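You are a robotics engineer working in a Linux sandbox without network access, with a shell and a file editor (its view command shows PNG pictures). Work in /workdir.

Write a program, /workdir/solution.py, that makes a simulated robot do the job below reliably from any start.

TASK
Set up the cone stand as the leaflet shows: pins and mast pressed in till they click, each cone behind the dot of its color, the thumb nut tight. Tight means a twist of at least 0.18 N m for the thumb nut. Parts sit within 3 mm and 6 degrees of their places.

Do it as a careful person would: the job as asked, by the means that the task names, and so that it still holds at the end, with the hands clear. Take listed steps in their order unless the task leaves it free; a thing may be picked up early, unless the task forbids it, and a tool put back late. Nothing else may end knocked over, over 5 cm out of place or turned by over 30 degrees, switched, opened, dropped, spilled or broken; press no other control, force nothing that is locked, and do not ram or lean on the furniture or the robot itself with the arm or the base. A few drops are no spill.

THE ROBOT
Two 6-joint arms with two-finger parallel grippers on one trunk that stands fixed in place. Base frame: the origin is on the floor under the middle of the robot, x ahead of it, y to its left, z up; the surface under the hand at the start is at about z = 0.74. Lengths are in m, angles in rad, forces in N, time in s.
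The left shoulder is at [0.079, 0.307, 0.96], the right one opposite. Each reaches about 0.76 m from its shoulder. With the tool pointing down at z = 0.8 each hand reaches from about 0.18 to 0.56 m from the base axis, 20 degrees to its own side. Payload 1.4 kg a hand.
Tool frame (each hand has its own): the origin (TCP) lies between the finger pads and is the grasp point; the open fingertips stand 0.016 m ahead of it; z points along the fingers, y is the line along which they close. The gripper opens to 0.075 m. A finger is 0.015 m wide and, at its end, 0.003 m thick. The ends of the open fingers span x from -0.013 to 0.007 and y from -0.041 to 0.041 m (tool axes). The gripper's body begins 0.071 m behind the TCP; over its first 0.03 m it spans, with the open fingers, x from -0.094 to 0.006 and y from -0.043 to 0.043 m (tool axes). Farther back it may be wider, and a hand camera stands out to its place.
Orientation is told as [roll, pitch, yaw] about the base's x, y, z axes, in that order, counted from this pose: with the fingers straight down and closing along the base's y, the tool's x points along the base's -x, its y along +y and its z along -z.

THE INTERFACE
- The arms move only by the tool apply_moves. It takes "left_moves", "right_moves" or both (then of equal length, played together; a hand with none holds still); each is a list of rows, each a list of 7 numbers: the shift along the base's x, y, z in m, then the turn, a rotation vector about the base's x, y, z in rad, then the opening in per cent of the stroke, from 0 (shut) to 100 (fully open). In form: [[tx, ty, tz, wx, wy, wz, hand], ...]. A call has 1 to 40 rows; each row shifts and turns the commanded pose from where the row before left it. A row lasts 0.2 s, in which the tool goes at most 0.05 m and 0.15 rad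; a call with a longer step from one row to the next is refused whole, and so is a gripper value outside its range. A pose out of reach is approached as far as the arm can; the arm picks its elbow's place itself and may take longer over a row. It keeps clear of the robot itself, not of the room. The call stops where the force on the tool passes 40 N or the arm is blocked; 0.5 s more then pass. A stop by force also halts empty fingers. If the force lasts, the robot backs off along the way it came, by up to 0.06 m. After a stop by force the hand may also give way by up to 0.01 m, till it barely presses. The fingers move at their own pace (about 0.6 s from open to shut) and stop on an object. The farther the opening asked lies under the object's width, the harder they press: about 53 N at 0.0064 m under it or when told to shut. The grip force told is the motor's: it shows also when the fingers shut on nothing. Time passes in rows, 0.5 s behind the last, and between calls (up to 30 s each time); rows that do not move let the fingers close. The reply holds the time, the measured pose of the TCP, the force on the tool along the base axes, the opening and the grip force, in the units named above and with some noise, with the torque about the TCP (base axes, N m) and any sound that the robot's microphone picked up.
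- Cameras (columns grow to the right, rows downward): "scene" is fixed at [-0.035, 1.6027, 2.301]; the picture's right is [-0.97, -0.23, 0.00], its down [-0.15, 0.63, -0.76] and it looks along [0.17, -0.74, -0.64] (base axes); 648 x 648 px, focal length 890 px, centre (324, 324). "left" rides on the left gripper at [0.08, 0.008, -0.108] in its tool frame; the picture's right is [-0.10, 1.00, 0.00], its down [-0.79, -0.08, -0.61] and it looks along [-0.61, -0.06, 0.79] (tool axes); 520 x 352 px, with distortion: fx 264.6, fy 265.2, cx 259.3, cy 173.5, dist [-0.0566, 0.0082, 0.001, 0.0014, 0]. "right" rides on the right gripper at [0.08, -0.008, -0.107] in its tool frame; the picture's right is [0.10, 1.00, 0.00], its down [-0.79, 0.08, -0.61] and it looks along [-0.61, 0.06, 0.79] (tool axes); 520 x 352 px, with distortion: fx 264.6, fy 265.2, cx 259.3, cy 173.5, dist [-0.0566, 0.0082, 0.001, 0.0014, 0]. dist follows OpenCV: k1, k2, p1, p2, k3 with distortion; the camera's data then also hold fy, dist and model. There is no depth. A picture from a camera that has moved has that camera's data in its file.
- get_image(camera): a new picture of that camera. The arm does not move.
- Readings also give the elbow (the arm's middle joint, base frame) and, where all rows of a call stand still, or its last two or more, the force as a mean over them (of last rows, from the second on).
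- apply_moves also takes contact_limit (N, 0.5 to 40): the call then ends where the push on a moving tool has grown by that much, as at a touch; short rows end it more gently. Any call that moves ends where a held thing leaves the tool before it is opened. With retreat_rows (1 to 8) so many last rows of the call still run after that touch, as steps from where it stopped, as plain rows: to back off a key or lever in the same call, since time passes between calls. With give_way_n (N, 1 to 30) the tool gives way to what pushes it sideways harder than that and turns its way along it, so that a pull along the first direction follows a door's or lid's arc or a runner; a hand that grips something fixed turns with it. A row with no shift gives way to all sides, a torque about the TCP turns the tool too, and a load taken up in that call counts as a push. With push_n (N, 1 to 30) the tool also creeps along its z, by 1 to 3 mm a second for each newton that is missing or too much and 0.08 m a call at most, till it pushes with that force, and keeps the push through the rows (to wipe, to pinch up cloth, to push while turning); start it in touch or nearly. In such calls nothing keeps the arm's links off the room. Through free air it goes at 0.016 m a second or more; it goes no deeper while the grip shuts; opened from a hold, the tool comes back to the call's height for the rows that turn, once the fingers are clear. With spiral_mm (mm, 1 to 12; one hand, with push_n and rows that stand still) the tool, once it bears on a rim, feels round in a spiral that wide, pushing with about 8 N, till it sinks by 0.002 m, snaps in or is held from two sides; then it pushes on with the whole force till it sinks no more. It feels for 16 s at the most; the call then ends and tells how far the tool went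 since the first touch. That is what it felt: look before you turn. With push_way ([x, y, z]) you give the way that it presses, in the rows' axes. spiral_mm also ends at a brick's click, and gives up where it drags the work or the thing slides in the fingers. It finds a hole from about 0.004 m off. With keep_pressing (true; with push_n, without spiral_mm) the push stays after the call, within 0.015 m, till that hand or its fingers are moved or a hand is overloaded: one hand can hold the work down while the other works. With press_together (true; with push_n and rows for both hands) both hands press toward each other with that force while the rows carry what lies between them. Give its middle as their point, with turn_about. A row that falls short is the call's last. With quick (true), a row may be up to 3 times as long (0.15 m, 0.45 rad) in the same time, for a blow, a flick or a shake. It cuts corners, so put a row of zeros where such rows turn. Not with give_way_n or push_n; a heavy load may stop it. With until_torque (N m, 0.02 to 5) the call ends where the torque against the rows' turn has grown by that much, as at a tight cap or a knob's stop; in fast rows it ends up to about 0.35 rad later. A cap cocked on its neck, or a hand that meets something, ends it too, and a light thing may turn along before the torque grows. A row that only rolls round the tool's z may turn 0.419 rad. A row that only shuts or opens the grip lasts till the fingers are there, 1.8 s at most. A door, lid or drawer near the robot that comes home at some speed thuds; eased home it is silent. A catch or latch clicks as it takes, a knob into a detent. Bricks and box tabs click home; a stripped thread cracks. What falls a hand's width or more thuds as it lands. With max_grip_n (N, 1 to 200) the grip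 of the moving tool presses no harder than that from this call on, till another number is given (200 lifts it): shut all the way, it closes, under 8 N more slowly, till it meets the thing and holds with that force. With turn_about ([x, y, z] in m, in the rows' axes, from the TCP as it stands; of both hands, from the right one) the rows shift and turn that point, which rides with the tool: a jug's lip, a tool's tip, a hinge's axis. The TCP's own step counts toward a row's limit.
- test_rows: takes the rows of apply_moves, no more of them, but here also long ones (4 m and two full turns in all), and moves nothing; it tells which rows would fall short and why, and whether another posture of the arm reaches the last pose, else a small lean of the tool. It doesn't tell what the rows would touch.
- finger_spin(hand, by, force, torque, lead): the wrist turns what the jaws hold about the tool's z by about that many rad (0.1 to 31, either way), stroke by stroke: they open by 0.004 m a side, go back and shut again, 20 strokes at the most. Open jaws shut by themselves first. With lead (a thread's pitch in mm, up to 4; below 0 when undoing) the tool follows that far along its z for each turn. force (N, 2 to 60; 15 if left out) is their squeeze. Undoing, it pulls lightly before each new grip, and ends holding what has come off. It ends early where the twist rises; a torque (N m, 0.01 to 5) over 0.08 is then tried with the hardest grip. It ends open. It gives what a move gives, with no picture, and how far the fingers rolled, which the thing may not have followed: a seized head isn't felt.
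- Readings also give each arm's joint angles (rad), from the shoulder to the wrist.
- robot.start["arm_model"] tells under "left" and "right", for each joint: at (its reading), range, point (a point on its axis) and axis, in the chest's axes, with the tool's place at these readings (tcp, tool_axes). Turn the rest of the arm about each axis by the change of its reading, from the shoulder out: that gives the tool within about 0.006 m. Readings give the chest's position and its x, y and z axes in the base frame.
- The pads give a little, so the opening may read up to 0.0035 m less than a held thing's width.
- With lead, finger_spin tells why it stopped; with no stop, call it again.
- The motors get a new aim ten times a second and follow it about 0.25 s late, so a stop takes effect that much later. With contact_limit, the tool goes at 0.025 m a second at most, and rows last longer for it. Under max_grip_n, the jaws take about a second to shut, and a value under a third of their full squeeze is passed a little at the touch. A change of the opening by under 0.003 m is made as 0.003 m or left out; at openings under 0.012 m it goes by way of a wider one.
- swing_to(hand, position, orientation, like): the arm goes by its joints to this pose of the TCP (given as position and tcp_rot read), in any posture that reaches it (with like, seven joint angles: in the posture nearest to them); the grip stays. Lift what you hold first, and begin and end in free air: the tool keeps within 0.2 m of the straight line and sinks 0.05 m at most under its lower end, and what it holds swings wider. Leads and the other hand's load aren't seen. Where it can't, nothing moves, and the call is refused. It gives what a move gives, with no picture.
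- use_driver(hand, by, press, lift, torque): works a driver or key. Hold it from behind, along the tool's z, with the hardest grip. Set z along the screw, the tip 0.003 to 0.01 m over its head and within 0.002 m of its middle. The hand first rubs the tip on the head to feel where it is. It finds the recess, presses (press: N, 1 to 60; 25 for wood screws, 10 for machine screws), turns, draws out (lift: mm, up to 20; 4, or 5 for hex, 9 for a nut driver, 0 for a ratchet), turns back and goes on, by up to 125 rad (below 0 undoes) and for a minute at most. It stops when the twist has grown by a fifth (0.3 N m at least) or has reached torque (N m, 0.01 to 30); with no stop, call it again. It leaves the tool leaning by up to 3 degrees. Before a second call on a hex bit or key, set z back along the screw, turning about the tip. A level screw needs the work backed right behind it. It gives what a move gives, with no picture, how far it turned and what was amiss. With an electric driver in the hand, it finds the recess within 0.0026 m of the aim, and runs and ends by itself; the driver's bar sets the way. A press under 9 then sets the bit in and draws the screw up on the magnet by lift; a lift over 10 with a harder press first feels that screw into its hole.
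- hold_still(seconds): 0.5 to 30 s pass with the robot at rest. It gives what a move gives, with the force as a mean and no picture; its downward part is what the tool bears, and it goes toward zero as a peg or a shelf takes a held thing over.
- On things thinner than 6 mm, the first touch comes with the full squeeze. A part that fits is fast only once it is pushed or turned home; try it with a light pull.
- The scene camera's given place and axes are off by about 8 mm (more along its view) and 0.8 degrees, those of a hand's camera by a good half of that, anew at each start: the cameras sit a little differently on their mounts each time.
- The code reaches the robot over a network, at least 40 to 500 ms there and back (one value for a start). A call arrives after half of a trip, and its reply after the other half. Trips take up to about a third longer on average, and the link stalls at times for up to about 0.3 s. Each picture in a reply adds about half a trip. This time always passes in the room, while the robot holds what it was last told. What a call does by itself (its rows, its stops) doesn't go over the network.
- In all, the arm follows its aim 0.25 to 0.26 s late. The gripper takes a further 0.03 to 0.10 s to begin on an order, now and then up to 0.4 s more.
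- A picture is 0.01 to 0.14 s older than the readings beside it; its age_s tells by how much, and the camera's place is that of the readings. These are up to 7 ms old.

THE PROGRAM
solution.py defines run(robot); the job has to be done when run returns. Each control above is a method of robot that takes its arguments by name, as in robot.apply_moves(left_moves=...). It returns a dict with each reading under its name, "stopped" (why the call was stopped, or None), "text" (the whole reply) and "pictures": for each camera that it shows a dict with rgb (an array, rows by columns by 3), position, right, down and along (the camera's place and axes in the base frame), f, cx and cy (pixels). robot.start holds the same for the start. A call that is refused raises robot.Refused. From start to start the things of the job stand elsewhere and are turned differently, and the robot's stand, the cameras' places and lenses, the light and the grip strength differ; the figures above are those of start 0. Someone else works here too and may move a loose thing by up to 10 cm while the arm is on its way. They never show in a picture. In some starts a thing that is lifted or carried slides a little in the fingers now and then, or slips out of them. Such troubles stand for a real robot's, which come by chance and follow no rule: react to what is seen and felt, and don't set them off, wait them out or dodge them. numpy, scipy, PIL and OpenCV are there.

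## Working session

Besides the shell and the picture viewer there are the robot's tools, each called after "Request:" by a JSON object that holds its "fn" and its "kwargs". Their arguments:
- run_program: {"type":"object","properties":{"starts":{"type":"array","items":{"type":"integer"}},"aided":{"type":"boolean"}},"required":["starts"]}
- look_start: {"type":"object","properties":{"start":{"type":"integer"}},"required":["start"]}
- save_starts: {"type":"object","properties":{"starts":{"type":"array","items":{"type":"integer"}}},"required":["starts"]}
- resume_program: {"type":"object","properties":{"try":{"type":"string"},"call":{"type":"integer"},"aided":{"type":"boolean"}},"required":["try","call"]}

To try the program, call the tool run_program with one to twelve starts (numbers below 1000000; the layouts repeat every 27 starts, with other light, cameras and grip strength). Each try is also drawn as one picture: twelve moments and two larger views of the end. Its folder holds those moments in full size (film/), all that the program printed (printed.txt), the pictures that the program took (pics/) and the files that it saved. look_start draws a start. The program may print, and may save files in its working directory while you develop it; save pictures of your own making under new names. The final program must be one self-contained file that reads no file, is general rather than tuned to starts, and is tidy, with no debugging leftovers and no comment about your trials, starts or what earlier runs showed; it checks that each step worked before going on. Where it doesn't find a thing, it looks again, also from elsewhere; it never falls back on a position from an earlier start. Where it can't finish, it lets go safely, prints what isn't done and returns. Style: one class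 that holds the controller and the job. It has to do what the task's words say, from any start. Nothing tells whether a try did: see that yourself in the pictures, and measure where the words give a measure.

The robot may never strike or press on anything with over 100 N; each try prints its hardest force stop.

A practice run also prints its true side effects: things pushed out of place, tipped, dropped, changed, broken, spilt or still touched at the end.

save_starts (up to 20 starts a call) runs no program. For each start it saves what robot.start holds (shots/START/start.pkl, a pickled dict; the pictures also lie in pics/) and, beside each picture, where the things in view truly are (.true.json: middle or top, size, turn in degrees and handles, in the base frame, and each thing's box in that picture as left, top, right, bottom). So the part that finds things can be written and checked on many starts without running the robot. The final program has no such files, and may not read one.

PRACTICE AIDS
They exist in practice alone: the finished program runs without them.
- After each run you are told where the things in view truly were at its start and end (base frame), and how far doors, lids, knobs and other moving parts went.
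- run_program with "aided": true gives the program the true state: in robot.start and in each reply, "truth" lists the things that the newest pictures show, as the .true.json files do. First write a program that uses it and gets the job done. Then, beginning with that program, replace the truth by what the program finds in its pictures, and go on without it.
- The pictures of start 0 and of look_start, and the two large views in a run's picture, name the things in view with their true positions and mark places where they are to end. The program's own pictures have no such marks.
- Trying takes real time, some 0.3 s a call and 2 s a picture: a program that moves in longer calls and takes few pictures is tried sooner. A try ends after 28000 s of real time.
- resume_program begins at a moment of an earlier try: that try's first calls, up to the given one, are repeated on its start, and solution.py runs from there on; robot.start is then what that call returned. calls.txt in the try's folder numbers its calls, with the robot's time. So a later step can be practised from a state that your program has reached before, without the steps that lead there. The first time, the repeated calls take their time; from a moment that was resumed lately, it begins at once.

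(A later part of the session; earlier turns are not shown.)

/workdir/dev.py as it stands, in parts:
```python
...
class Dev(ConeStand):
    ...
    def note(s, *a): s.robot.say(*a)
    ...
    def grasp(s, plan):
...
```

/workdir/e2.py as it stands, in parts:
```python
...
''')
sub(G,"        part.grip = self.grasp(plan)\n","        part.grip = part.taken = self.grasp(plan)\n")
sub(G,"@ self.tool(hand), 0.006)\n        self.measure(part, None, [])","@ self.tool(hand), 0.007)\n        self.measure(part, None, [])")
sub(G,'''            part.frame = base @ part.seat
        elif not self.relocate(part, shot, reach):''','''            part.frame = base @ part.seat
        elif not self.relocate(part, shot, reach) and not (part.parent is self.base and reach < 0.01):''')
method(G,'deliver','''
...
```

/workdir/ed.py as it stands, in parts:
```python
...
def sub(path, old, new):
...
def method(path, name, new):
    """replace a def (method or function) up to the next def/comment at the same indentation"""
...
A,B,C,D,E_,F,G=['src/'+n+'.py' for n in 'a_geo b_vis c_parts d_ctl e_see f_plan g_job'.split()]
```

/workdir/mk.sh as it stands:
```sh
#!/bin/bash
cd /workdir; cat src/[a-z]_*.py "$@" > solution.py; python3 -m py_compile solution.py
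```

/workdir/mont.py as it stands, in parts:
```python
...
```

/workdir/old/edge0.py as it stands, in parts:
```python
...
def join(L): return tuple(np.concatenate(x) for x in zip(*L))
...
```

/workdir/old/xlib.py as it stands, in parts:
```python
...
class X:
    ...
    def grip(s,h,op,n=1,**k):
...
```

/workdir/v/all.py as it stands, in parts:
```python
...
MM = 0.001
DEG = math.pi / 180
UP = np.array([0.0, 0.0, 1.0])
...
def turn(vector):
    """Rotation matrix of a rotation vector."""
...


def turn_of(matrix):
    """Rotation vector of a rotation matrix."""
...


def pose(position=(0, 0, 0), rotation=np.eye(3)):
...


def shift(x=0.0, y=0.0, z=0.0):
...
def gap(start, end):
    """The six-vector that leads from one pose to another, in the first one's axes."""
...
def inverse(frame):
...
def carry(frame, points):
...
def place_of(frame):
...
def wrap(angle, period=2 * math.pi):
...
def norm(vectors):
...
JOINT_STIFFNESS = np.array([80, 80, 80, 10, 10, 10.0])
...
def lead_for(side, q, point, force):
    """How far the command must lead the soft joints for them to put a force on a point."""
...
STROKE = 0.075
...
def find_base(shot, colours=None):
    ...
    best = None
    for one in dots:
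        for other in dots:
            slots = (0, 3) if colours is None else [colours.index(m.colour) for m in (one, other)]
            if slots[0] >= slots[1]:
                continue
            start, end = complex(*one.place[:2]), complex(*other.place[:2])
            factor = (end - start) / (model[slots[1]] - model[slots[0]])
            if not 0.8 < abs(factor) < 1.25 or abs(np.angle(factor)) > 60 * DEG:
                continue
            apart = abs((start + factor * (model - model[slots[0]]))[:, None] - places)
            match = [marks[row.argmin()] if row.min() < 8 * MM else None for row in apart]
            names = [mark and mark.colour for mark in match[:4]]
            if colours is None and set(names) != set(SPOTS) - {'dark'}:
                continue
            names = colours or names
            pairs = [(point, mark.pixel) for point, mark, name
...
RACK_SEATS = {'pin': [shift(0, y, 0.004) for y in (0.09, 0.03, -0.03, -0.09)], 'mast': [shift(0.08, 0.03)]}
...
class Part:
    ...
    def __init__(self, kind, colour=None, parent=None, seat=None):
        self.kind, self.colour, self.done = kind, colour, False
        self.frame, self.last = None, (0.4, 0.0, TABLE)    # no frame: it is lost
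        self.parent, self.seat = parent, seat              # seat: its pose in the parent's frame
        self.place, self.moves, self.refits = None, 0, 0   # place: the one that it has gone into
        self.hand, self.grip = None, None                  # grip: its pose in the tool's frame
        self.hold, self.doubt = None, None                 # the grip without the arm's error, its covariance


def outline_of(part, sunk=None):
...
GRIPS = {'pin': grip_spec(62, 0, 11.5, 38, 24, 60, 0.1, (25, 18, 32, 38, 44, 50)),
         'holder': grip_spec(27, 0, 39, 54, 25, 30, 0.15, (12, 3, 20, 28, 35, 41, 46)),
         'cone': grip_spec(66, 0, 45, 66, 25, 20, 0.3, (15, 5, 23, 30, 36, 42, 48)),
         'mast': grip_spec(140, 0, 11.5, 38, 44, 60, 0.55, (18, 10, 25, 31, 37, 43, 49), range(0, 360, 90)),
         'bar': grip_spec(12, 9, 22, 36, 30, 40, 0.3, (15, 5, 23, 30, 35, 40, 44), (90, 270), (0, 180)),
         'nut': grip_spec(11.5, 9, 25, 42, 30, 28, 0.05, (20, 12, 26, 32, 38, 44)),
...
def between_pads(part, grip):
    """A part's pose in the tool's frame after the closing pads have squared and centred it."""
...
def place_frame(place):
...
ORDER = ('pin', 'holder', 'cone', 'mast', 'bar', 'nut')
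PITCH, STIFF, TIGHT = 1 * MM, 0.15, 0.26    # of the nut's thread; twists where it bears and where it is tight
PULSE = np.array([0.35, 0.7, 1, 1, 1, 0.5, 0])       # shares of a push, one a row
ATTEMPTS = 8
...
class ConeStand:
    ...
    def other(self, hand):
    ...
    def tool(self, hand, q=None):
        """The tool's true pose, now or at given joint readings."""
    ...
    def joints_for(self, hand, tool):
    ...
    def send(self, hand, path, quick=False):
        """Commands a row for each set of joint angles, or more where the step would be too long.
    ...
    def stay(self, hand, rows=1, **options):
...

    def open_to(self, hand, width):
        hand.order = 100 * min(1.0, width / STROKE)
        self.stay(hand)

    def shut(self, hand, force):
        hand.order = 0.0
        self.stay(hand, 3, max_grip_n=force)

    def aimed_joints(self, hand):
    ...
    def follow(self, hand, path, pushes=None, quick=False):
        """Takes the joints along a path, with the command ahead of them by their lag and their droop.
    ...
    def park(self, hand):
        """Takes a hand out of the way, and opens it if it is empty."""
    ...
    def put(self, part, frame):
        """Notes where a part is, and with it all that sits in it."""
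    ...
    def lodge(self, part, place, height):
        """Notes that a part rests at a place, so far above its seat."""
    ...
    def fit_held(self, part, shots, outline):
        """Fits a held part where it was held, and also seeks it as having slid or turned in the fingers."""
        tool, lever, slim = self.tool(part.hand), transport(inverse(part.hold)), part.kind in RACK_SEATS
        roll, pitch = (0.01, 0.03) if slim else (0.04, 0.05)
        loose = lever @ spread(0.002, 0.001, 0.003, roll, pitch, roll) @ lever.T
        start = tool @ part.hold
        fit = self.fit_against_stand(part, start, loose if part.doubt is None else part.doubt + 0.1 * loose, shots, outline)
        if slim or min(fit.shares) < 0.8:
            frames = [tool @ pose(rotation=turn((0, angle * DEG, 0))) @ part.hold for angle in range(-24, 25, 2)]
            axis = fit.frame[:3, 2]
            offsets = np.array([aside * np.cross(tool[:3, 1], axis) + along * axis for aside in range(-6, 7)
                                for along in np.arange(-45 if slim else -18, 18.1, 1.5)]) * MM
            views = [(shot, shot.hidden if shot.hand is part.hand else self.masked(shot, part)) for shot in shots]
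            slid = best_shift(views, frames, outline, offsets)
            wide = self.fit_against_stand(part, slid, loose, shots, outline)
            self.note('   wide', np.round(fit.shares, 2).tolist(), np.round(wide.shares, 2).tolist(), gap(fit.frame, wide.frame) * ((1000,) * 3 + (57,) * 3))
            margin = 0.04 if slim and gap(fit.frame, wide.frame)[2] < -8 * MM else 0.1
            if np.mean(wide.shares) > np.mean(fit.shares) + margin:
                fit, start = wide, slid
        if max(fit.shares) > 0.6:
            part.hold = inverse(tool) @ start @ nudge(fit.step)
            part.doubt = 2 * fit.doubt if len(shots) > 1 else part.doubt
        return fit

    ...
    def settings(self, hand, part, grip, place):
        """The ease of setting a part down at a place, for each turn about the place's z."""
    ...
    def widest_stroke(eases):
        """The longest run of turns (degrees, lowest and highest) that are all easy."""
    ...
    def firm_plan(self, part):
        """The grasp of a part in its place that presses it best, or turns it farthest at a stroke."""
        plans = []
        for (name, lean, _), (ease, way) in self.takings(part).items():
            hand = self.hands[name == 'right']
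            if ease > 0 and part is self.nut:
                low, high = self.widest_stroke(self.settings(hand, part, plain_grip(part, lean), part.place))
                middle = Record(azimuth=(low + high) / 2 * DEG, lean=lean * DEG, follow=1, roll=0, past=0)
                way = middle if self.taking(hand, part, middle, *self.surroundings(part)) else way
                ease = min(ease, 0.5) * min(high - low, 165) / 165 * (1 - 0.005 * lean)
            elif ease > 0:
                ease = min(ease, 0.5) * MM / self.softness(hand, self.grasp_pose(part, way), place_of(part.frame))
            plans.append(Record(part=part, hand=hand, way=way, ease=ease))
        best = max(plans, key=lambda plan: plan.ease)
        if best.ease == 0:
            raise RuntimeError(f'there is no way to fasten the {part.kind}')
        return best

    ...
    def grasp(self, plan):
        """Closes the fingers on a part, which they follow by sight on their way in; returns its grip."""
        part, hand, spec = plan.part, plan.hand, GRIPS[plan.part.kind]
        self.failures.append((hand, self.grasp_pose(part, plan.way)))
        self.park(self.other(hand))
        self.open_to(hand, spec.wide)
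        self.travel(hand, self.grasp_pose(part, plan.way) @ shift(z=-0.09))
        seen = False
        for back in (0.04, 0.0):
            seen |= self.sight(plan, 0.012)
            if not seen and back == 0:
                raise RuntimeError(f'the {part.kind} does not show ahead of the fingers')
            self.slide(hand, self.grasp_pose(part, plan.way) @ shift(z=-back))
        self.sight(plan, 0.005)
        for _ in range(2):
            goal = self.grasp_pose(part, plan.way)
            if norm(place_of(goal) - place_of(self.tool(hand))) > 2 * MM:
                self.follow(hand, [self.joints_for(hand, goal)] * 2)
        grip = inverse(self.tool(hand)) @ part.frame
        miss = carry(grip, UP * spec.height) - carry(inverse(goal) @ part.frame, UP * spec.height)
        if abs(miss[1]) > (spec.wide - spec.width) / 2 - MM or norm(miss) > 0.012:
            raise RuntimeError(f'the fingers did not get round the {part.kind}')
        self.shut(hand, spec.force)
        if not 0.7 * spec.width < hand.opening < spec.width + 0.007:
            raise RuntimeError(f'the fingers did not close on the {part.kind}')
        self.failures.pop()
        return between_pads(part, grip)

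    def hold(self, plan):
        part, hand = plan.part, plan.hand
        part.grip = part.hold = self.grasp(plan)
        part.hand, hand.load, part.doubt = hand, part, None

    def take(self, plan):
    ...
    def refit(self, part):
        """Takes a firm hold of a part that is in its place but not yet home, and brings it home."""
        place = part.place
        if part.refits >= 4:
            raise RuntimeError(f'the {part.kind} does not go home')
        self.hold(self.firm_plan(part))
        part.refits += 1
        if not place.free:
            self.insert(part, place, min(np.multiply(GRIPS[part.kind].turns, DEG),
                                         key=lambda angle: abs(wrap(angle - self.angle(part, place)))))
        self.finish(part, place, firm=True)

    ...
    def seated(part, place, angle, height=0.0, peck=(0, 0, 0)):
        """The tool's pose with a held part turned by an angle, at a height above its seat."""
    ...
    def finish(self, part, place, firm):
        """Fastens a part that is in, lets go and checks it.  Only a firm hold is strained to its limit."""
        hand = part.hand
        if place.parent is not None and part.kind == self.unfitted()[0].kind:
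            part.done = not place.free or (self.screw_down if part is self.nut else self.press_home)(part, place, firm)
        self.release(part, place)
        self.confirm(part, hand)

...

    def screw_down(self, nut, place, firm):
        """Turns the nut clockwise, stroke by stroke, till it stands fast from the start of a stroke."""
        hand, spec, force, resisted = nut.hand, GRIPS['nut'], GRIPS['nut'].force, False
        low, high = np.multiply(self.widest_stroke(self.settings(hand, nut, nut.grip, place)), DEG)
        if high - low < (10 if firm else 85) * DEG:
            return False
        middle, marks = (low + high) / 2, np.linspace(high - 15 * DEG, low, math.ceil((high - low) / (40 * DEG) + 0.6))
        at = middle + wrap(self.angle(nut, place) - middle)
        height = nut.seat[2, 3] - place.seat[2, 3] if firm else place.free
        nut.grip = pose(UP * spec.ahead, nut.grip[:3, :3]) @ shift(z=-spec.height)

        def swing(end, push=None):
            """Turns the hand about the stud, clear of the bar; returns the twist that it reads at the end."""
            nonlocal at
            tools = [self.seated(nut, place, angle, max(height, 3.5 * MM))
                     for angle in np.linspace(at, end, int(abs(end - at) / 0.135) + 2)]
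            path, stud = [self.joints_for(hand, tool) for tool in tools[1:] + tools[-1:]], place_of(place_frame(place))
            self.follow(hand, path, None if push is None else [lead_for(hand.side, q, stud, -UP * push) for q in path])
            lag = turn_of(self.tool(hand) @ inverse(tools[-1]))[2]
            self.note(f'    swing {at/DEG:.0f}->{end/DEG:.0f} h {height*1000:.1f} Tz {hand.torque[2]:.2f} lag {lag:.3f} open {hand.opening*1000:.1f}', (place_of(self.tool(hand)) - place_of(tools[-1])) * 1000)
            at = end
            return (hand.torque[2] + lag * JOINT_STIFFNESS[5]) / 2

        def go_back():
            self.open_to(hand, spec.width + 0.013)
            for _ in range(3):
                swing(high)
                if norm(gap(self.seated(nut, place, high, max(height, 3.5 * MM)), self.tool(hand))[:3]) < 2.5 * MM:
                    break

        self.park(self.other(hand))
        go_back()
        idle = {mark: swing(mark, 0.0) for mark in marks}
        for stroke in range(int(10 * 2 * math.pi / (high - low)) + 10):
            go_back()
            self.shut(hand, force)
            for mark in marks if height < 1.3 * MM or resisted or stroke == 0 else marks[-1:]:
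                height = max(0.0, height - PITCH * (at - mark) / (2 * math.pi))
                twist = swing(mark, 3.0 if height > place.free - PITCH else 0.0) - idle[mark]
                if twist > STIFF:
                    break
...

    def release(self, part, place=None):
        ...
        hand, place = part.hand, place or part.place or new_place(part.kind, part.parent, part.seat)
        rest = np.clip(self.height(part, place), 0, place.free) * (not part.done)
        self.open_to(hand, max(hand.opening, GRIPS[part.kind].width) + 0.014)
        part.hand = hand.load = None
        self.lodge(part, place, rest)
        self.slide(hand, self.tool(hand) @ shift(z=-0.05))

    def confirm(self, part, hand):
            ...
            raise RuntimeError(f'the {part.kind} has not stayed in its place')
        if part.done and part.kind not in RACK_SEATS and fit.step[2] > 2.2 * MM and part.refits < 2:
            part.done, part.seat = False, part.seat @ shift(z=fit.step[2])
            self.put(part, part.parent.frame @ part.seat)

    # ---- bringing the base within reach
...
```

```bash
cd /workdir; tail -32 runs/031_start80/log.txt | cut -c1-150; grep -h -A1 "confirm nut" runs/03[01]*/log.txt | grep -v "^--" | cut -c1-120 | paste - - | cut -c1-200
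```

```text
[714 t1265]    >> left hand out of reach, approached as far as the arm can: row 1 (row 1: the arm can't take that pose from this posture; short by 0.0
[715 t1268]     swing -270->-180 h 6.0 Tz -2.20 lag -0.229 open 42.3 [-44.8  -5.9 -19.2]
[716 t1270]     swing -180->-180 h 6.0 Tz -2.22 lag -0.217 open 42.6 [-43.9  -5.3 -19.2]
[717 t1270]     swing -180->-180 h 6.0 Tz -2.28 lag -0.209 open 42.6 [-43.8  -5.1 -19.8]
[719 t1276]     swing -180->-270 h 5.8 Tz 1.12 lag 0.170 open 27.3 [ -4.3  12.2 -25.3]
[721 t1280]     swing -270->-180 h 5.8 Tz -0.37 lag 0.044 open 38.6 [ -1.5  22.2 -25.9]
[722 t1282]     swing -180->-180 h 5.8 Tz -0.16 lag 0.037 open 38.6 [ -2.9  20.8 -25.8]
[723 t1282]     swing -180->-180 h 5.8 Tz -0.08 lag 0.032 open 38.6 [ -3.8  19.  -26.1]
[725 t1285]     swing -180->-195 h 5.7 Tz -0.35 lag 0.010 open 27.3 [ -5.2  21.3 -25.5]
[726 t1287]     swing -195->-232 h 5.6 Tz 0.82 lag 0.111 open 24.1 [ -6.5  21.2 -27.6]
[728 t1291]     swing -232->-180 h 5.6 Tz -0.65 lag 0.018 open 38.9 [  2.5  16.  -30. ]
[729 t1292]     swing -180->-180 h 5.6 Tz -0.49 lag 0.016 open 38.9 [  1.6  15.2 -27.9]
[730 t1293]     swing -180->-180 h 5.6 Tz -0.51 lag 0.013 open 38.9 [  0.9  14.4 -28.8]
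[732 t1296]     swing -180->-195 h 5.6 Tz -0.44 lag 0.005 open 28.1 [ -4.4  15.8 -30. ]
[733 t1299]     swing -195->-232 h 5.5 Tz 0.93 lag 0.109 open 24.6 [ -4.2  15.2 -29.8]
[735 t1302]     swing -232->-180 h 5.5 Tz -0.55 lag 0.017 open 39.1 [  1.2  13.7 -26.9]
[736 t1303]     swing -180->-180 h 5.5 Tz -0.49 lag 0.017 open 39.1 [  0.5  12.4 -27.2]
[737 t1304]     swing -180->-180 h 5.5 Tz -0.47 lag 0.018 open 39.1 [  0.7  12.1 -27.1]
[739 t1307]     swing -180->-195 h 5.4 Tz -0.67 lag -0.001 open 27.5 [ -4.7  13.8 -26. ]
[740 t1309]     swing -195->-232 h 5.3 Tz 1.13 lag 0.118 open 24.1 [ -5.   14.4 -26.6]
[742 t1313]     swing -232->-180 h 5.3 Tz -0.57 lag 0.015 open 38.9 [ -0.4  11.9 -26.5]
[743 t1314]     swing -180->-180 h 5.3 Tz -0.51 lag 0.014 open 38.9 [ -0.2  11.7 -25.2]
[744 t1315]     swing -180->-180 h 5.3 Tz -0.50 lag 0.014 open 38.9 [ -0.3  11.9 -25.5]
[746 t1318]     swing -180->-195 h 5.3 Tz -0.06 lag -0.022 open 23.2 [-29.3   3.8 -26. ]
[747 t1320]     swing -195->-232 h 5.2 Tz 1.20 lag 0.114 open 24.9 [-22.3  13.3 -27.6]
[749 t1323]     swing -232->-180 h 5.2 Tz -0.36 lag 0.015 open 39.7 [-10.4  10.1 -27. ]
[750 t1324]     swing -180->-180 h 5.2 Tz -0.14 lag 0.005 open 39.1 [ -9.7  11.  -27.7]
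[751 t1325]     swing -180->-180 h 5.2 Tz -0.13 lag 0.003 open 38.9 [-10.   11.1 -28. ]
[753 t1329]     swing -180->-195 h 5.1 Tz 0.81 lag 0.005 open 21.7 [-46.8  -8.4 -27.1]
[757 t1332] confirm nut [0.4] [ 0.3  1.6 -1.7 -0.6  0.1  0. ]
[757 t1332]   placed True ERR [-0.8 -0.3 -5.5] tilt 0.0/0
[757 t1332] checkpoint 18_end call 757 cpu 234
[782 t1413] confirm nut [0.94, 0.83] [-0.1 -0.1 -0.2 -0.2 -0.4 -0. ]	[782 t1413]   placed False ERR [ 0.   0.  -0.6] tilt 0.0/0
[890 t1665] confirm nut [0.93] [ 3.1 -0.9 -0.6  0.6  0.8 -0.2]	[890 t1665]   placed True ERR [ 0.   0.  -1.1] tilt 0.0/0
[661 t1088] confirm nut [0.82, 0.67] [ 0.   0.   0.1 -0.8 -0.4  0.2]	[661 t1088]   placed False ERR [-0.1  0.3 -0.8] tilt 0.0/0
[762 t1329] confirm nut [0.81] [-0.2  0.   0.3  0.2 -0.1  0.7]	[762 t1329]   placed True ERR [-0.1  0.3 -1.1] tilt 0.0/0
[695 t1134] confirm nut [0.88, 0.79] [ 0.1 -0.1  0.2 -0.2 -0.2  0.2]	[695 t1134]   placed False ERR [ 0.   0.  -0.6] tilt 0.0/0
[804 t1382] confirm nut [0.94] [ 1.6 -0.8 -1.4  0.5  0.2 -0.3]	[804 t1382]   placed True ERR [ 0.   0.  -1.1] tilt 0.0/0
[605 t999] confirm nut [0.74, 0.86] [ 0.2  0.2 -0.3 -0.   0.1 -0.1]	[605 t999]   placed False ERR [ 0.   0.  -0.6] tilt 0.0/0
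[723 t1251] confirm nut [0.7] [-0.3  0.2  0.6  0.  -1.1 -0.2]	[723 t1251]   placed True ERR [ 0.   0.  -1.1] tilt 0.0/0
[774 t1471] confirm nut [0.78] [-0.  -0.1  0.6 -0.1  0.2 -0.2]	[774 t1471]   placed True ERR [ 0.8 -0.5 -1.1] tilt 0.0/0
[691 t1147] confirm nut [0.99, 0.83] [0.  0.3 0.1 0.3 0.3 0.7]	[691 t1147]   placed False ERR [-0.   0.2 -0.6] tilt 0.0/0
[805 t1407] confirm nut [0.86] [ 0.9 -0.4  1.7  1.4 -0.5 -0.5]	[805 t1407]   placed True ERR [-0.   0.2 -1.1] tilt 0.0/0
[894 t1632] confirm nut [0.64] [-0.1  0.1 -0.2  0.1  0.5  0.2]	[894 t1632]   placed True ERR [-0.  -0.2 -1.1] tilt 0.0/0
[811 t1310] confirm nut [0.9, 0.64] [ 0.3  0.1  0.1 -0.1 -0.8 -0.1]	[811 t1310]   placed False ERR [-0.1  0.  -0.6] tilt 0.0/0
[922 t1555] confirm nut [0.85] [ 1.2 -0.6  0.6  0.9 -0.  -0.3]	[922 t1555]   placed True ERR [-0.1  0.  -1.1] tilt 0.0/0
[806 t1610] confirm nut [0.88] [ 0.2  0.   0.1 -0.2  0.5 -0.7]	[806 t1610]   placed True ERR [-0.2 -0.3 -1.1] tilt 0.0/0
[1008 t1741] confirm nut [0.09] [ 0.1  0.3 -1.7 -0.2  0.3 -0. ]	[1008 t1741]   fit confirm nut 0.34 d [ 9.5 -7.1 -0.3] z 938.7 tilt 0.3
[1008 t1741] TROUBLE RuntimeError('the nut has not stayed in its place') ['fit_next:2311', 'deliver:2460', 'deliver:1981	[656 t1321] confirm nut [0.94, 0.88] [-0.1  0.3 -0.1  0.1  0.3  0. ]
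[656 t1321]   placed False ERR [-0.  -0.2 -0.6] tilt 0.0/0	[765 t1602] confirm nut [0.68] [ 0.  -0.4  0.1 -0.  -0.5  0.1]
[765 t1602]   placed True ERR [-0.  -0.2 -0.5] tilt 0.0/0	[997 t1700] confirm nut [0.02] [ 0.1 -0.1  1.8  0.   0.1  0. ]
[997 t1700]   fit confirm nut 0.23 d [ 5.5 10.5 -0.8] z 938.2 tilt 0.1	[997 t1700] TROUBLE RuntimeError('the nut has not stayed in its place') ['fit_next:2311', 'deliver:2460', 'deliver:1981'
[769 t1365] confirm nut [0.88] [-0.3 -0.1  0.4 -0.1  0.4 -0.3]	[769 t1365]   placed True ERR [-0.   0.5 -0.5] tilt 0.0/0
[642 t1274] confirm nut [0.91, 0.75] [-0.1 -0.1 -0.2 -0.   0.3  0.1]	[642 t1274]   placed False ERR [-0.1 -0.  -0.6] tilt 0.0/0
[900 t1742] confirm nut [0.81] [-0.1  0.1  0.2  0.1 -0.3  0.2]	[900 t1742]   placed True ERR [-0.1  0.3 -0.5] tilt 0.0/0
[688 t1277] confirm nut [0.19] [-0.2  1.9  0.8 -0.4 -0.1 -0. ]	[688 t1277]   fit confirm nut 0.21 d [-10.8   2.3   3. ] z 942.0 tilt 0.4
[688 t1277] TROUBLE RuntimeError('the nut has not stayed in its place') ['fit_next:2311', 'deliver:2460', 'deliver:1981'	[748 t1306] confirm nut [0.95, 0.86] [-0.   0.2 -0.1  0.1  0.4  0.7]
[748 t1306]   placed False ERR [-0.1 -0.3 -0.4] tilt 0.0/0	[853 t1560] confirm nut [0.84] [ 0.2 -0.4 -0.3 -0.6 -0.4 -0.7]
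[853 t1560]   placed True ERR [-0.1 -0.3 -0.5] tilt 0.0/0	[758 t1479] confirm nut [0.82] [-0.3 -0.   0.3  0.2  0.1 -0.2]
[758 t1479]   placed True ERR [-0.  -0.5 -0.5] tilt 0.0/0	[730 t1568] confirm nut [0.83, 0.91] [-0.  -0.1 -0.1 -0.3  0.2  0.3]
[730 t1568]   placed False ERR [-0.1 -0.3 -0.4] tilt 0.0/0	[846 t1860] confirm nut [0.8] [-0.2  0.1 -0.4 -0.4 -0.3  0.2]
[846 t1860]   placed True ERR [-0.1 -0.3 -0.5] tilt 0.0/0	[757 t1332] confirm nut [0.4] [ 0.3  1.6 -1.7 -0.6  0.1  0. ]
[757 t1332]   placed True ERR [-0.8 -0.3 -5.5] tilt 0.0/0	
```

```bash
cd /workdir; cat > e17.py <<'EOF'
from ed import *
method(D,'open_to','''
    def open_to(self, hand, width):
        """Opens the fingers; from a hold, the arm first ceases to strain against it."""
        if hand.order == 0:
            self.send(hand, [hand.q + hand.sag])
        hand.order = 100 * min(1.0, width / STROKE)
        self.stay(hand)
''')
sub(D,"PITCH, STIFF, TIGHT = 1 * MM, 0.15, 0.26 ","PITCH, STIFF, TIGHT = 1 * MM, 0.12, 0.26 ")
method(G,'screw_down','''
    def screw_down(self, nut, place, firm):
        """Turns the nut clockwise, stroke by stroke, till it stands fast from the start of a stroke."""
        hand, spec, force, resisted = nut.hand, GRIPS['nut'], GRIPS['nut'].force, False
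        low, high = np.multiply(self.widest_stroke(self.settings(hand, nut, nut.grip, place)), DEG)
        if high - low < (10 if firm else 85) * DEG:
            return False
        middle, marks = (low + high) / 2, np.linspace(high - 15 * DEG, low, math.ceil((high - low) / (40 * DEG) + 0.6))
        at = middle + wrap(self.angle(nut, place) - middle)
        height = nut.seat[2, 3] - place.seat[2, 3] if firm else place.free
        nut.grip = pose(UP * spec.ahead, nut.grip[:3, :3]) @ shift(z=-spec.height)

        def astray():
            return norm(gap(self.seated(nut, place, at, max(height, NUT_CLEAR)), self.tool(hand))[:3])

        def swing(end, push=None):
            """Turns the hand about the stud, clear of the bar; returns the twist that it reads at the end."""
            nonlocal at
            if hand.adrift or astray() > 0.01:
                raise RuntimeError('the hand has strayed from the nut')
            tools = [self.seated(nut, place, angle, max(height, NUT_CLEAR))
                     for angle in np.linspace(at, end, int(abs(end - at) / 0.135) + 2)]
            path, stud = [self.joints_for(hand, tool) for tool in tools[1:] + tools[-1:]], place_of(place_frame(place))
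            self.follow(hand, path, None if push is None else [lead_for(hand.side, q, stud, -UP * push) for q in path])
            lag = turn_of(self.tool(hand) @ inverse(tools[-1]))[2]
            self.note(f'    swing {at/DEG:.0f}->{end/DEG:.0f} h {height*1000:.1f} Tz {hand.torque[2]:.2f} lag {lag:.3f} open {hand.opening*1000:.1f} F {force:.0f}', (place_of(self.tool(hand)) - place_of(tools[-1])) * 1000)
            at = end
            return (hand.torque[2] + lag * JOINT_STIFFNESS[5]) / 2

        def go_back():
            self.open_to(hand, spec.width + 0.013)
            for _ in range(3):
                swing(high)
                if astray() < 2.5 * MM:
                    break

        self.park(self.other(hand))
        self.lodge(nut, place, height)
        go_back()
        idle = {mark: swing(mark, 0.0) for mark in marks}
        for stroke in range(int(10 * 2 * math.pi / (high - low)) + 10):
            go_back()
            force = min(60, max(force, 38 * (height < PITCH)) * (1.2 if resisted or height == 0 else 1))
            self.shut(hand, force)
            for mark in marks if height < 1.3 * PITCH or resisted or stroke == 0 else marks[-1:]:
                fall = PITCH * (at - mark) / (2 * math.pi)
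                twist = swing(mark, 3.0 if height > place.free - PITCH else 0.0) - idle[mark]
                if twist > STIFF:
                    break
                height = max(0.0, height - fall)
                self.lodge(nut, place, height)
            if resisted and twist > TIGHT and mark == marks[0]:
                return True
            resisted = twist > STIFF
        return False
''')
sub(D,"PULSE = np","NUT_CLEAR = 3.5 * MM    # the hand follows the nut no farther down than this above its seat\nPULSE = np")
sub(G,'''        rest = np.clip(self.height(part, place), 0, place.free) * (not part.done)
''','''        rest = self.height(part, place) if part.parent is None else part.seat[2, 3] - place.seat[2, 3]
''')
sub(G,"        self.lodge(part, place, rest)\n","        self.lodge(part, place, np.clip(rest, 0, place.free) * (not part.done))\n")
sub(G,'''        if part.done and part.kind not in RACK_SEATS and fit.step[2] > 2.2 * MM and part.refits < 2:
            part.done, part.seat = False, part.seat @ shift(z=fit.step[2])
            self.put(part, part.parent.frame @ part.seat)
''','''        unsure = fit.step[2] > 2.2 * MM or part is self.nut and max(fit.shares) < 0.5
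        if part.done and part.kind not in RACK_SEATS and unsure and part.refits < 2 + (part is self.nut):
            part.done = False
            self.lodge(part, part.place, max(0.0, fit.step[2]))
''')
sub(G,'''        self.hold(self.firm_plan(part))
        part.refits += 1
''','''        self.hold(self.firm_plan(part))
        part.refits += 1
        if part is self.nut:    # should it need another hold, that is to be a different one
            self.failures.append((part.hand, self.tool(part.hand)))
''')
sub(F,"* (1 - 0.005 * lean)","* (1 - 0.012 * lean)")
# a part that the pads have not squared
sub(G,"        return between_pads(part, grip)\n","        return grip\n")
sub(G,'''        part.grip = part.hold = self.grasp(plan)
        part.hand, hand.load, part.doubt = hand, part, None
''','''        grip = self.grasp(plan)
        part.grip = part.hold = between_pads(part, grip)
        part.holds = [part.hold, shift(y=-carry(grip, UP * GRIPS[part.kind].height)[1]) @ grip]
        part.hand, hand.load, part.doubt = hand, part, None
''')
sub(C,'''# the grip without the arm's error, its covariance
''','''# the grip without the arm's error, its covariance
        self.holds = []                                    # the first grip, with and without being squared
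''')
sub(E_,'''            frames = [tool @ pose(rotation=turn((0, angle * DEG, 0))) @ part.hold for angle in range(-24, 25, 2)]
''','''            holds = [part.hold] + [hold for hold in part.holds if norm(gap(hold, part.hold)[3:]) > 6 * DEG]
            frames = [tool @ pose(rotation=turn((0, angle * DEG, 0))) @ hold for hold in holds for angle in range(-24, 25, 2)]
''')
sub(B,"abs(np.angle(factor)) > 60 * DEG:","colours is None and abs(np.angle(factor)) > 60 * DEG:")
EOF
python3 e17.py; grep -n "hold=" dev.py off.py | cut -c1-120; sed -n 40,70p off.py
```

```text
dev.py:35:    def state_copy(s): return [dict(kind=p.kind, colour=p.colour, frame=p.frame, seat=p.seat, parent=p.parent 
off.py:96:        p.frame,p.seat,p.grip,p.done=d['frame'],d['seat'],d['grip'],d['done'];p.hold=d.get('hold',p.grip);p.do
    d=carry(inverse(sh.camera),pts)[:,2]
    return carry(inverse(frame),pts)[v]*1000,(o*d/265*1000)[v],(n)[v]
import os
def survey_runs(): return [r for r in sorted(os.listdir('runs')) if r[:3] in('017','018','019') and os.path.getsize(f'runs/{r}/log.pkl')>3e6]
def load_survey(run,tags=('first','high','survey')):
    s=stand(run);L=load(run)['shots'];last=[r for r in L if r['tag']=='low'][0]
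    s.state=wide(last['state']);s.colours=['yellow','green','red','blue'];s.put(s.base,on_table(*s.state[-3:]))
    for r in L: s.hands[r['hand']=='right'].mount=r['mount']
    shots=[toshot(s,r,True) for r in L if r['tag'] in tags]
    for h in s.hands: h.cream=np.median([np.median(sample(sh.smooth,px)[in_view(sh,px)],0) for sh in shots if sh.hand is h for px in[project(sh,carry(s.base.frame,PLAIN))] if in_view(sh,px).sum()>8],0)
    T={}
    for r in L:
        for t in r['truth']: T[t['name'],tuple(np.round(t['centre'][:2],2))]=t
    b=[t for t in T.values() if 'stand base' in t['name']][0]
    G=s.base.frame@inverse(shift(*b['centre'][:2],TABLE)@spin((b['yaw']+90)*DEG))
    P=tparts(T.values())
    for p in P: p.frame=G@p.frame
    return s,shots,P
def true_things(k):
    T={}
    for c in('scene','left','right'):
        for th in json.load(open(f'shots/{k}/pics/000_{c}.true.json'))['things']: T[(th['name'],tuple(th['centre']))]=th
    return list(T.values())
def true_stand(k):
    s=stand(f'start{k}');T=true_things(k);P=tparts(T);s.colours=['yellow','green','red','blue'];s.ceiling=TRAY;s.places=s.all_places();s.rims=[floor(.7)]
    b=[t for t in T if 'stand base' in t['name']][0];s.put(s.base,shift(*b['centre'][:2],TABLE)@spin((b['yaw']+90)*DEG))
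    pins=sorted([place_of(p.frame) for p in P if p.kind=='pin'],key=lambda p:p[1]);d=pins[-1]-pins[0]
    s.put(s.rack,shift(*np.mean(pins,0)[:2],TRAY)@spin(math.atan2(-d[0],d[1])))
    for p in s.lost():
        c=[q for q in P if q.kind==p.kind and q.colour==p.colour]
        if c: P.remove(c[0]);f=c[0].frame;s.put(p,f@spin(wrap(heading(f),math.pi)-heading(f)))
```

```bash
cd /workdir; cat > e18.py <<'EOF'
from ed import *
sub(B,"colours is None and abs(np.angle(factor)) > 60 * DEG:","abs(np.angle(factor)) > 60 * DEG:")
sub(G,'''            force = min(60, max(force, 38 * (height < PITCH)) * (1.2 if resisted or height == 0 else 1))
''','')
sub(G,'''            resisted = twist > STIFF
''','''            resisted = twist > STIFF
            if height < PITCH or resisted:    # the grip is made as hard as the twist needs, and no harder
                force = max(36, min(60, force * (1.2 if (resisted or height == 0) and twist < 1.2 * TIGHT else 1)))
''')
EOF
python3 e18.py; cat mk.sh; cat > fin.py <<'EOF'
import glob,re
t=''.join(open(f).read() for f in sorted(glob.glob('src/[a-z]_*.py')))
t=re.sub(r'    def note\(self, \*words\):\n        pass\n\n','',t)
t=re.sub(r'^ *self\.note\(.*\n','',t,flags=re.M)
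assert 'note(' not in t
compile(t,'s','exec');open('solution.py','w').write(t);print(t.count('\n'),'lines, longest',max(map(len,t.split('\n'))))
EOF
python3 fin.py; python3 -m pyflakes solution.py 2>&1 | head; ./mk.sh dev.py
```

```text
#!/bin/bash
cd /workdir; cat src/[a-z]_*.py "$@" > solution.py; python3 -m py_compile solution.py
2390 lines, longest 133
python3.13: No module named pyflakes
```

```bash
cd /workdir; ls; ls runs | tail -5; cat mk.sh; wc -l src/*.py solution.py dev.py fin.py
```

```text
__pycache__
a2.py
a3.py
a4.py
a5.py
a6.py
cal.pkl
cam.py
dev.py
dump.py
dump.txt
dump2.py
e1.py
e10.py
e11.py
e12.py
e13.py
e14.py
e15.py
e16.py
e17.py
e18.py
e2.py
e3.py
e4.py
e5.py
e6.py
e7.py
e8.py
e9.py
ed.py
fin.py
kin.py
lg.sh
lib.py
mk.sh
mont.py
off.py
old
pics
runs
shots
shots.py
sm.py
solution.py
src
start0
t1.py
t10.py
t11.py
t12.py
t13.py
t14.py
t15.py
t16.py
t17.py
t18.py
t19.py
t2.py
t20.py
t21.py
t22.py
t23.py
t24.py
t25.py
t26.py
t27.py
t28.py
t29.py
t3.py
t30.py
t31.py
t32.py
t33.py
t34.py
t35.py
t36.py
t37.py
t38.py
t39.py
t4.py
t40.py
t41.py
t42.py
t43.py
t44.py
t45.py
t46.py
t47.py
t5.py
t6.py
t7.py
t8.py
t9.py
v
vw.py
x1.py
x2.py
x3.py
x4.py
x5.py
x6.py
xl.py
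031_start43
031_start44
031_start58
031_start59
031_start80
#!/bin/bash
cd /workdir; cat src/[a-z]_*.py "$@" > solution.py; python3 -m py_compile solution.py
   271 src/a_geo.py
   320 src/b_vis.py
   328 src/c_parts.py
   485 src/d_ctl.py
   262 src/e_see.py
   220 src/f_plan.py
   515 src/g_job.py
  2523 solution.py
   122 dev.py
     6 fin.py
  5052 total
```

```bash
cd /workdir; cat dev.py; cat fin.py; cat sm.py; cat lg.sh
```

```text
import pickle, time, traceback, os, sys
np.set_printoptions(precision=1, suppress=True, linewidth=250)
RESUME = {}; STOP = None; LIMIT = 2800; MAX_TROUBLES = 10
class Logged:
    def __init__(s, robot): s.r = robot; s.start = robot.start; s.Refused = robot.Refused; s.n = 0; s.first = 0; s.truth = robot.start.get('truth'); s.t = 0; s.calls = []; s.out = open('log.txt', 'w', buffering=1)
    def say(s, *a): print(f'[{s.n} t{s.t:.0f}]', *a, file=s.out)
    def __getattr__(s, name):
        def call(**k):
            s.n += 1
            if s.t > LIMIT: raise Stop
            r = getattr(s.r, name)(**k)
            if r.get('truth'): s.truth = r['truth']
            s.t = r.get('time_s', s.t)
            extra = [l for l in r['text'].split('\n') if l and not l.startswith(('time_s', 'left_', 'right_', 'chest', 'stops so far')) and 'joints allow' not in l]
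            if extra and name != 'get_image': s.say('   >>', ' | '.join(extra)[:300])
            s.calls.append((s.n, name, {a: b for a, b in r.items() if a.startswith(('left_', 'right_', 'time'))}))
            return r
        return call
def show(f): return 'None' if f is None else f'{place_of(f)*1000} yaw {heading(f)/DEG:.1f} tilt {tilt_of(f)/DEG:.1f}'
KINDS = {'spool pin': 'pin', 'square mast': 'mast', 'cone holder': 'holder', 'thread guide bar': 'bar', 'thumb nut': 'nut'}
class Stop(BaseException): pass
class Dev(ConeStand):
    def __init__(s, robot):
        s.shots = []; s.jpegs = []; s.tag = ''; s.resumed = False; s.troubles = []; s.count = 0; s.bt = None
        if len(robot.start.get('pictures', ())) == 3: super().__init__(Logged(robot))
        else:
            s.robot = Logged(robot); t = round(robot.start['time_s'], 1)
            path = min(RESUME, key=lambda p: abs(s.load(p)['time'] - t)); s.__dict__.update(s.load(path)); s.robot.n = s.robot.first = s.calls; s.resumed = True
    def load(s, path):
        class U(pickle.Unpickler):
            def find_class(u, m, n): return Part if n == 'Part' else super().find_class(m, n)
        return U(open(path, 'rb')).load()
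    def note(s, *a): s.robot.say(*a)
    def state_copy(s): return [dict(kind=p.kind, colour=p.colour, frame=p.frame, seat=p.seat, parent=p.parent and s.parts.index(p.parent), hand=p.hand and p.hand.name, grip=p.grip, hold=p.hold, doubt=p.doubt, done=p.done, place=next((k for k, q in enumerate(s.places) if q is p.place), None)) for p in s.parts]
    def look(s, hand):
        shot = super().look(hand); o = s.other(hand)
        s.shots.append(dict(n=s.robot.n, file=s.robot.n + 1 - s.robot.first, tag=sys._getframe(1).f_code.co_name + ' ' + s.tag, hand=hand.name, q=hand.q, opening=hand.opening, state=s.state.copy(), mount=hand.mount, mounts=[h.mount for h in s.hands], camera=shot.camera,
            tool=s.tool(hand), other=s.tool(o), oq=o.q, oo=o.opening, f=shot.focal, c=shot.centre, lens=shot.lens, truth=s.robot.truth, parts=s.state_copy(), cream=hand.cream))
        s.jpegs.append(cv2.imencode('.jpg', shot.rgb[..., ::-1], [cv2.IMWRITE_JPEG_QUALITY, 96, cv2.IMWRITE_JPEG_SAMPLING_FACTOR, cv2.IMWRITE_JPEG_SAMPLING_FACTOR_444])[1])
        b = [t for t in s.robot.truth or () if 'stand base' in t['name']]
        if b: s.bt = shift(*b[0]['centre'][:2], TABLE) @ spin((b[0]['yaw'] + 90) * DEG)
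        return shot
    def error(s, part):
        if not s.robot.truth or s.bt is None or part.frame is None: return ''
        mid = carry(s.bt @ inverse(s.base.frame) @ part.frame, UP * SHAPES[part.kind][-1][-1] * MM / 2)
        c = [t for t in s.robot.truth if ('cone' if t['name'].endswith('thread cone') else KINDS.get(t['name'])) == part.kind]
        if not c: return ''
        t = min(c, key=lambda t: norm(mid - t['centre']))
        return f"ERR {(mid - t['centre']) * 1000} tilt {tilt_of(part.frame)/DEG:.1f}/{t['tilt']}"
    def survey(s):
        if s.resumed: return
        s.tag = 'survey'; super().survey(); s.note('base', show(s.base.frame), s.colours)
        for p in s.parts: s.note(' ', p.kind, p.colour or '', show(p.frame))
    def persist(s, step, *a):
        s.count += 1; s.checkpoint(f'{s.count:02d}_' + (s.unfitted()[0].kind if s.unfitted() else 'end'))
        if STOP and STOP(s, a): raise Stop
        def logged(*a):
            try: return step(*a)
            except Exception as e:
                s.note('TROUBLE', repr(e), [f'{f.name}:{f.lineno}' for f in traceback.extract_tb(e.__traceback__)][1:]); s.troubles.append(e)
                if len(s.troubles) >= MAX_TROUBLES: raise Stop
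                raise
        return super().persist(logged, *a)
    def recover(s):
        s.note('recover'); s.tag = 'recover'
        try: super().recover()
        except Exception as e:
            s.note('TROUBLE', repr(e), [f'{f.name}:{f.lineno}' for f in traceback.extract_tb(e.__traceback__)][1:]); raise
    def grasp(s, plan):
        s.tag = plan.part.kind; w = plan.way
        s.note('GRASP', plan.part.kind, plan.part.colour or '', plan.hand.name, f'az {w.azimuth/DEG:.0f} lean {w.lean/DEG:.0f} follow {w.follow} roll {w.roll/DEG:.0f} past {w.past*1000:.0f} ease {plan.ease:.2f}', show(plan.part.frame))
        g = super().grasp(plan); s.note(f'  shut {plan.hand.opening*1000:.1f}'); return g
    def fit_resting(s, part, shots, reach):
        fit = super().fit_resting(part, shots, reach)
        if s.tag != 'survey' and sys._getframe(1).f_code.co_name != 'confirm':
            s.note('  fit', sys._getframe(2).f_code.co_name, part.kind, fit and f'{fit.share:.2f} d {(place_of(fit.frame) - place_of(part.frame)) * 1000} z {fit.frame[2,3]*1000:.1f} tilt {tilt_of(fit.frame)/DEG:.1f}')
        return fit
    def deliver(s, part, place):
        s.note('DELIVER', part.kind, place.parent and place.parent.kind, show(place_frame(place))); s.place = place; super().deliver(part, place)
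    def scrub(s, part, goal, force):
        super().scrub(part, goal, force); f = s.tool(part.hand) @ part.grip
        s.note(f'  press scrub {force:.1f} at', (place_of(f) - place_of(place_frame(s.place))) * 1000, 'rot', gap(goal @ part.grip, f)[3:] / DEG)
    def measure(s, part, place=None, lookouts=(), most=1):
        super().measure(part, place, lookouts, most)
        if place: s.note('    at', gap(place_frame(s.place), part.frame)[:3] * 1000, s.error(part))
    def press(s, part, goal, forces, wiggle=0.0, quick=False):
        hand = part.hand
        try: super().press(part, goal, forces, wiggle, quick)
        finally:
            f = s.tool(hand) @ part.grip; g = gap(goal @ part.grip, f)
            s.note(f'  press {max(forces):.0f} w{wiggle:.1f} aim {((goal @ part.grip)[2,3] - place_frame(s.place)[2,3])*1000:.1f} at', (place_of(f) - place_of(place_frame(s.place))) * 1000, 'rot', g[3:] / DEG, 'F', hand.force)
    def lookouts(s, part, place, seated):
        o = super().lookouts(part, place, seated); w = s.other(part.hand)
        s.note('  lookouts', [(place_of(t @ w.mount) - carry(place_frame(place), UP * place.entry)) * 1000 for t in o[0]], round(o[1], 2)); return o
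    def confirm(s, part, hand):
        super().confirm(part, hand); s.note('  placed', part.done, s.error(part))
    def refit(s, part):
        s.note('REFIT', part.kind); s.place = part.place; super().refit(part)
    def softness(s, *a):
        v = super().softness(*a)
        if sys._getframe(1).f_code.co_name == 'press_home': s.note(f'  softness {v*1000:.1f}')
        return v
    def pull_base(s, goal):
        s.note('PULL', show(s.base.frame), '->', show(goal)); super().pull_base(goal); s.note('  base', show(s.base.frame))
    def checkpoint(s, name):
        s.calls = s.robot.n; s.time = s.robot.t
        d = {k: v for k, v in s.__dict__.items() if k not in ('robot', 'shots', 'resumed', 'jpegs')}; samples = [h.sample for h in s.hands]
        for h in s.hands: h.sample = Record(camera=h.sample.camera, hidden=h.sample.hidden, focal=h.sample.focal, centre=h.sample.centre, lens=h.sample.lens)
        open(f'cp_{name}.pkl', 'wb').write(dumps(d)); s.note('checkpoint', name, 'call', s.robot.n, f'cpu {time.process_time():.0f}')
    def save(s):
        pickle.dump(dict(shots=s.shots, calls=s.robot.calls), open('log.pkl', 'wb'))
        for k in range(0, len(s.jpegs), 200): pickle.dump(s.jpegs[k:k + 200], open(f'jpegs{k // 200}.pkl', 'wb'))
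import types
sys.modules['partmod'] = types.ModuleType('partmod'); sys.modules['partmod'].Part = Part; Part.__module__ = 'partmod'
dumps = pickle.dumps
def run(robot):
    s = Dev(robot)
    try: s.run()
    except Stop: pass
    except Exception as e: print('CRASH', repr(e)); s.note('CRASH', traceback.format_exc())
    finally: s.save()
import glob,re
t=''.join(open(f).read() for f in sorted(glob.glob('src/[a-z]_*.py')))
t=re.sub(r'    def note\(self, \*words\):\n        pass\n\n','',t)
t=re.sub(r'^ *self\.note\(.*\n','',t,flags=re.M)
assert 'note(' not in t
compile(t,'s','exec');open('solution.py','w').write(t);print(t.count('\n'),'lines, longest',max(map(len,t.split('\n'))))
import sys,re,glob
# one line per delivery: strokes, measures, presses; troubles in full
for run in sorted(sum([glob.glob(f'runs/{a}') for a in sys.argv[1:]],[]),key=lambda r:(r[5:8],int(r.split('start')[1]))):
    print('==',run[5:]);cur=None;out=[]
    def flush():
        global cur
        if cur: out.append(f"{cur['k']}@{cur['n']}:m{cur['m']}p{cur['p']}"+(f"w{cur['w']}" if cur['w'] else '')+cur['e'])
        cur=None
    lastpress=False
    for l in open(run+'/log.txt'):
        m=re.match(r'\[(\d+) t(\d+)\] *(.*)',l)
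        if not m: continue
        n,t,x=m.groups()
        if x.startswith('GRASP'): flush();w=x.split();cur=dict(k=w[1][:4]+('L' if 'left' in w else 'R')+w[w.index('lean')+1],n=n,m=0,p=0,w=0,e='')
        elif x.startswith('DELIVER') and not cur: cur=dict(k='+'+x.split()[1][:4],n=n,m=0,p=0,w=0,e='')
        if x.startswith('DELIVER') and 'None' in x: cur['e']+='>ground'
        if cur and x.startswith('measure'): cur['m']+=1;cur['p']+=lastpress
        if cur and x.startswith('swing'): cur['w']+=1
        if not x.startswith(('wide','fit','>>')): lastpress=x.startswith('press')
        if x.startswith(('TROUBLE','CRASH')) and 'Stop()' not in x: flush();out.append(f"\n   !{n} t{t} "+re.sub(r"RuntimeError|'|; the commanded pose is now the measured one|:\d+",'',x[8:])[:170]+'\n  ')
        if x.startswith('>>') and 'heard' in x and 'snap' not in x: out.append(f'<{n} {x[3:40]}>')
    flush();print('  ',' '.join(out),'end t',t)
lg () 
{ 
    awk -v a=$2 -v b=$3 '{n=substr($1,2)+0} n>=a&&n<=b' runs/$1/log.txt | grep -v -e stroke | cut -c1-${4:-190}
}
```

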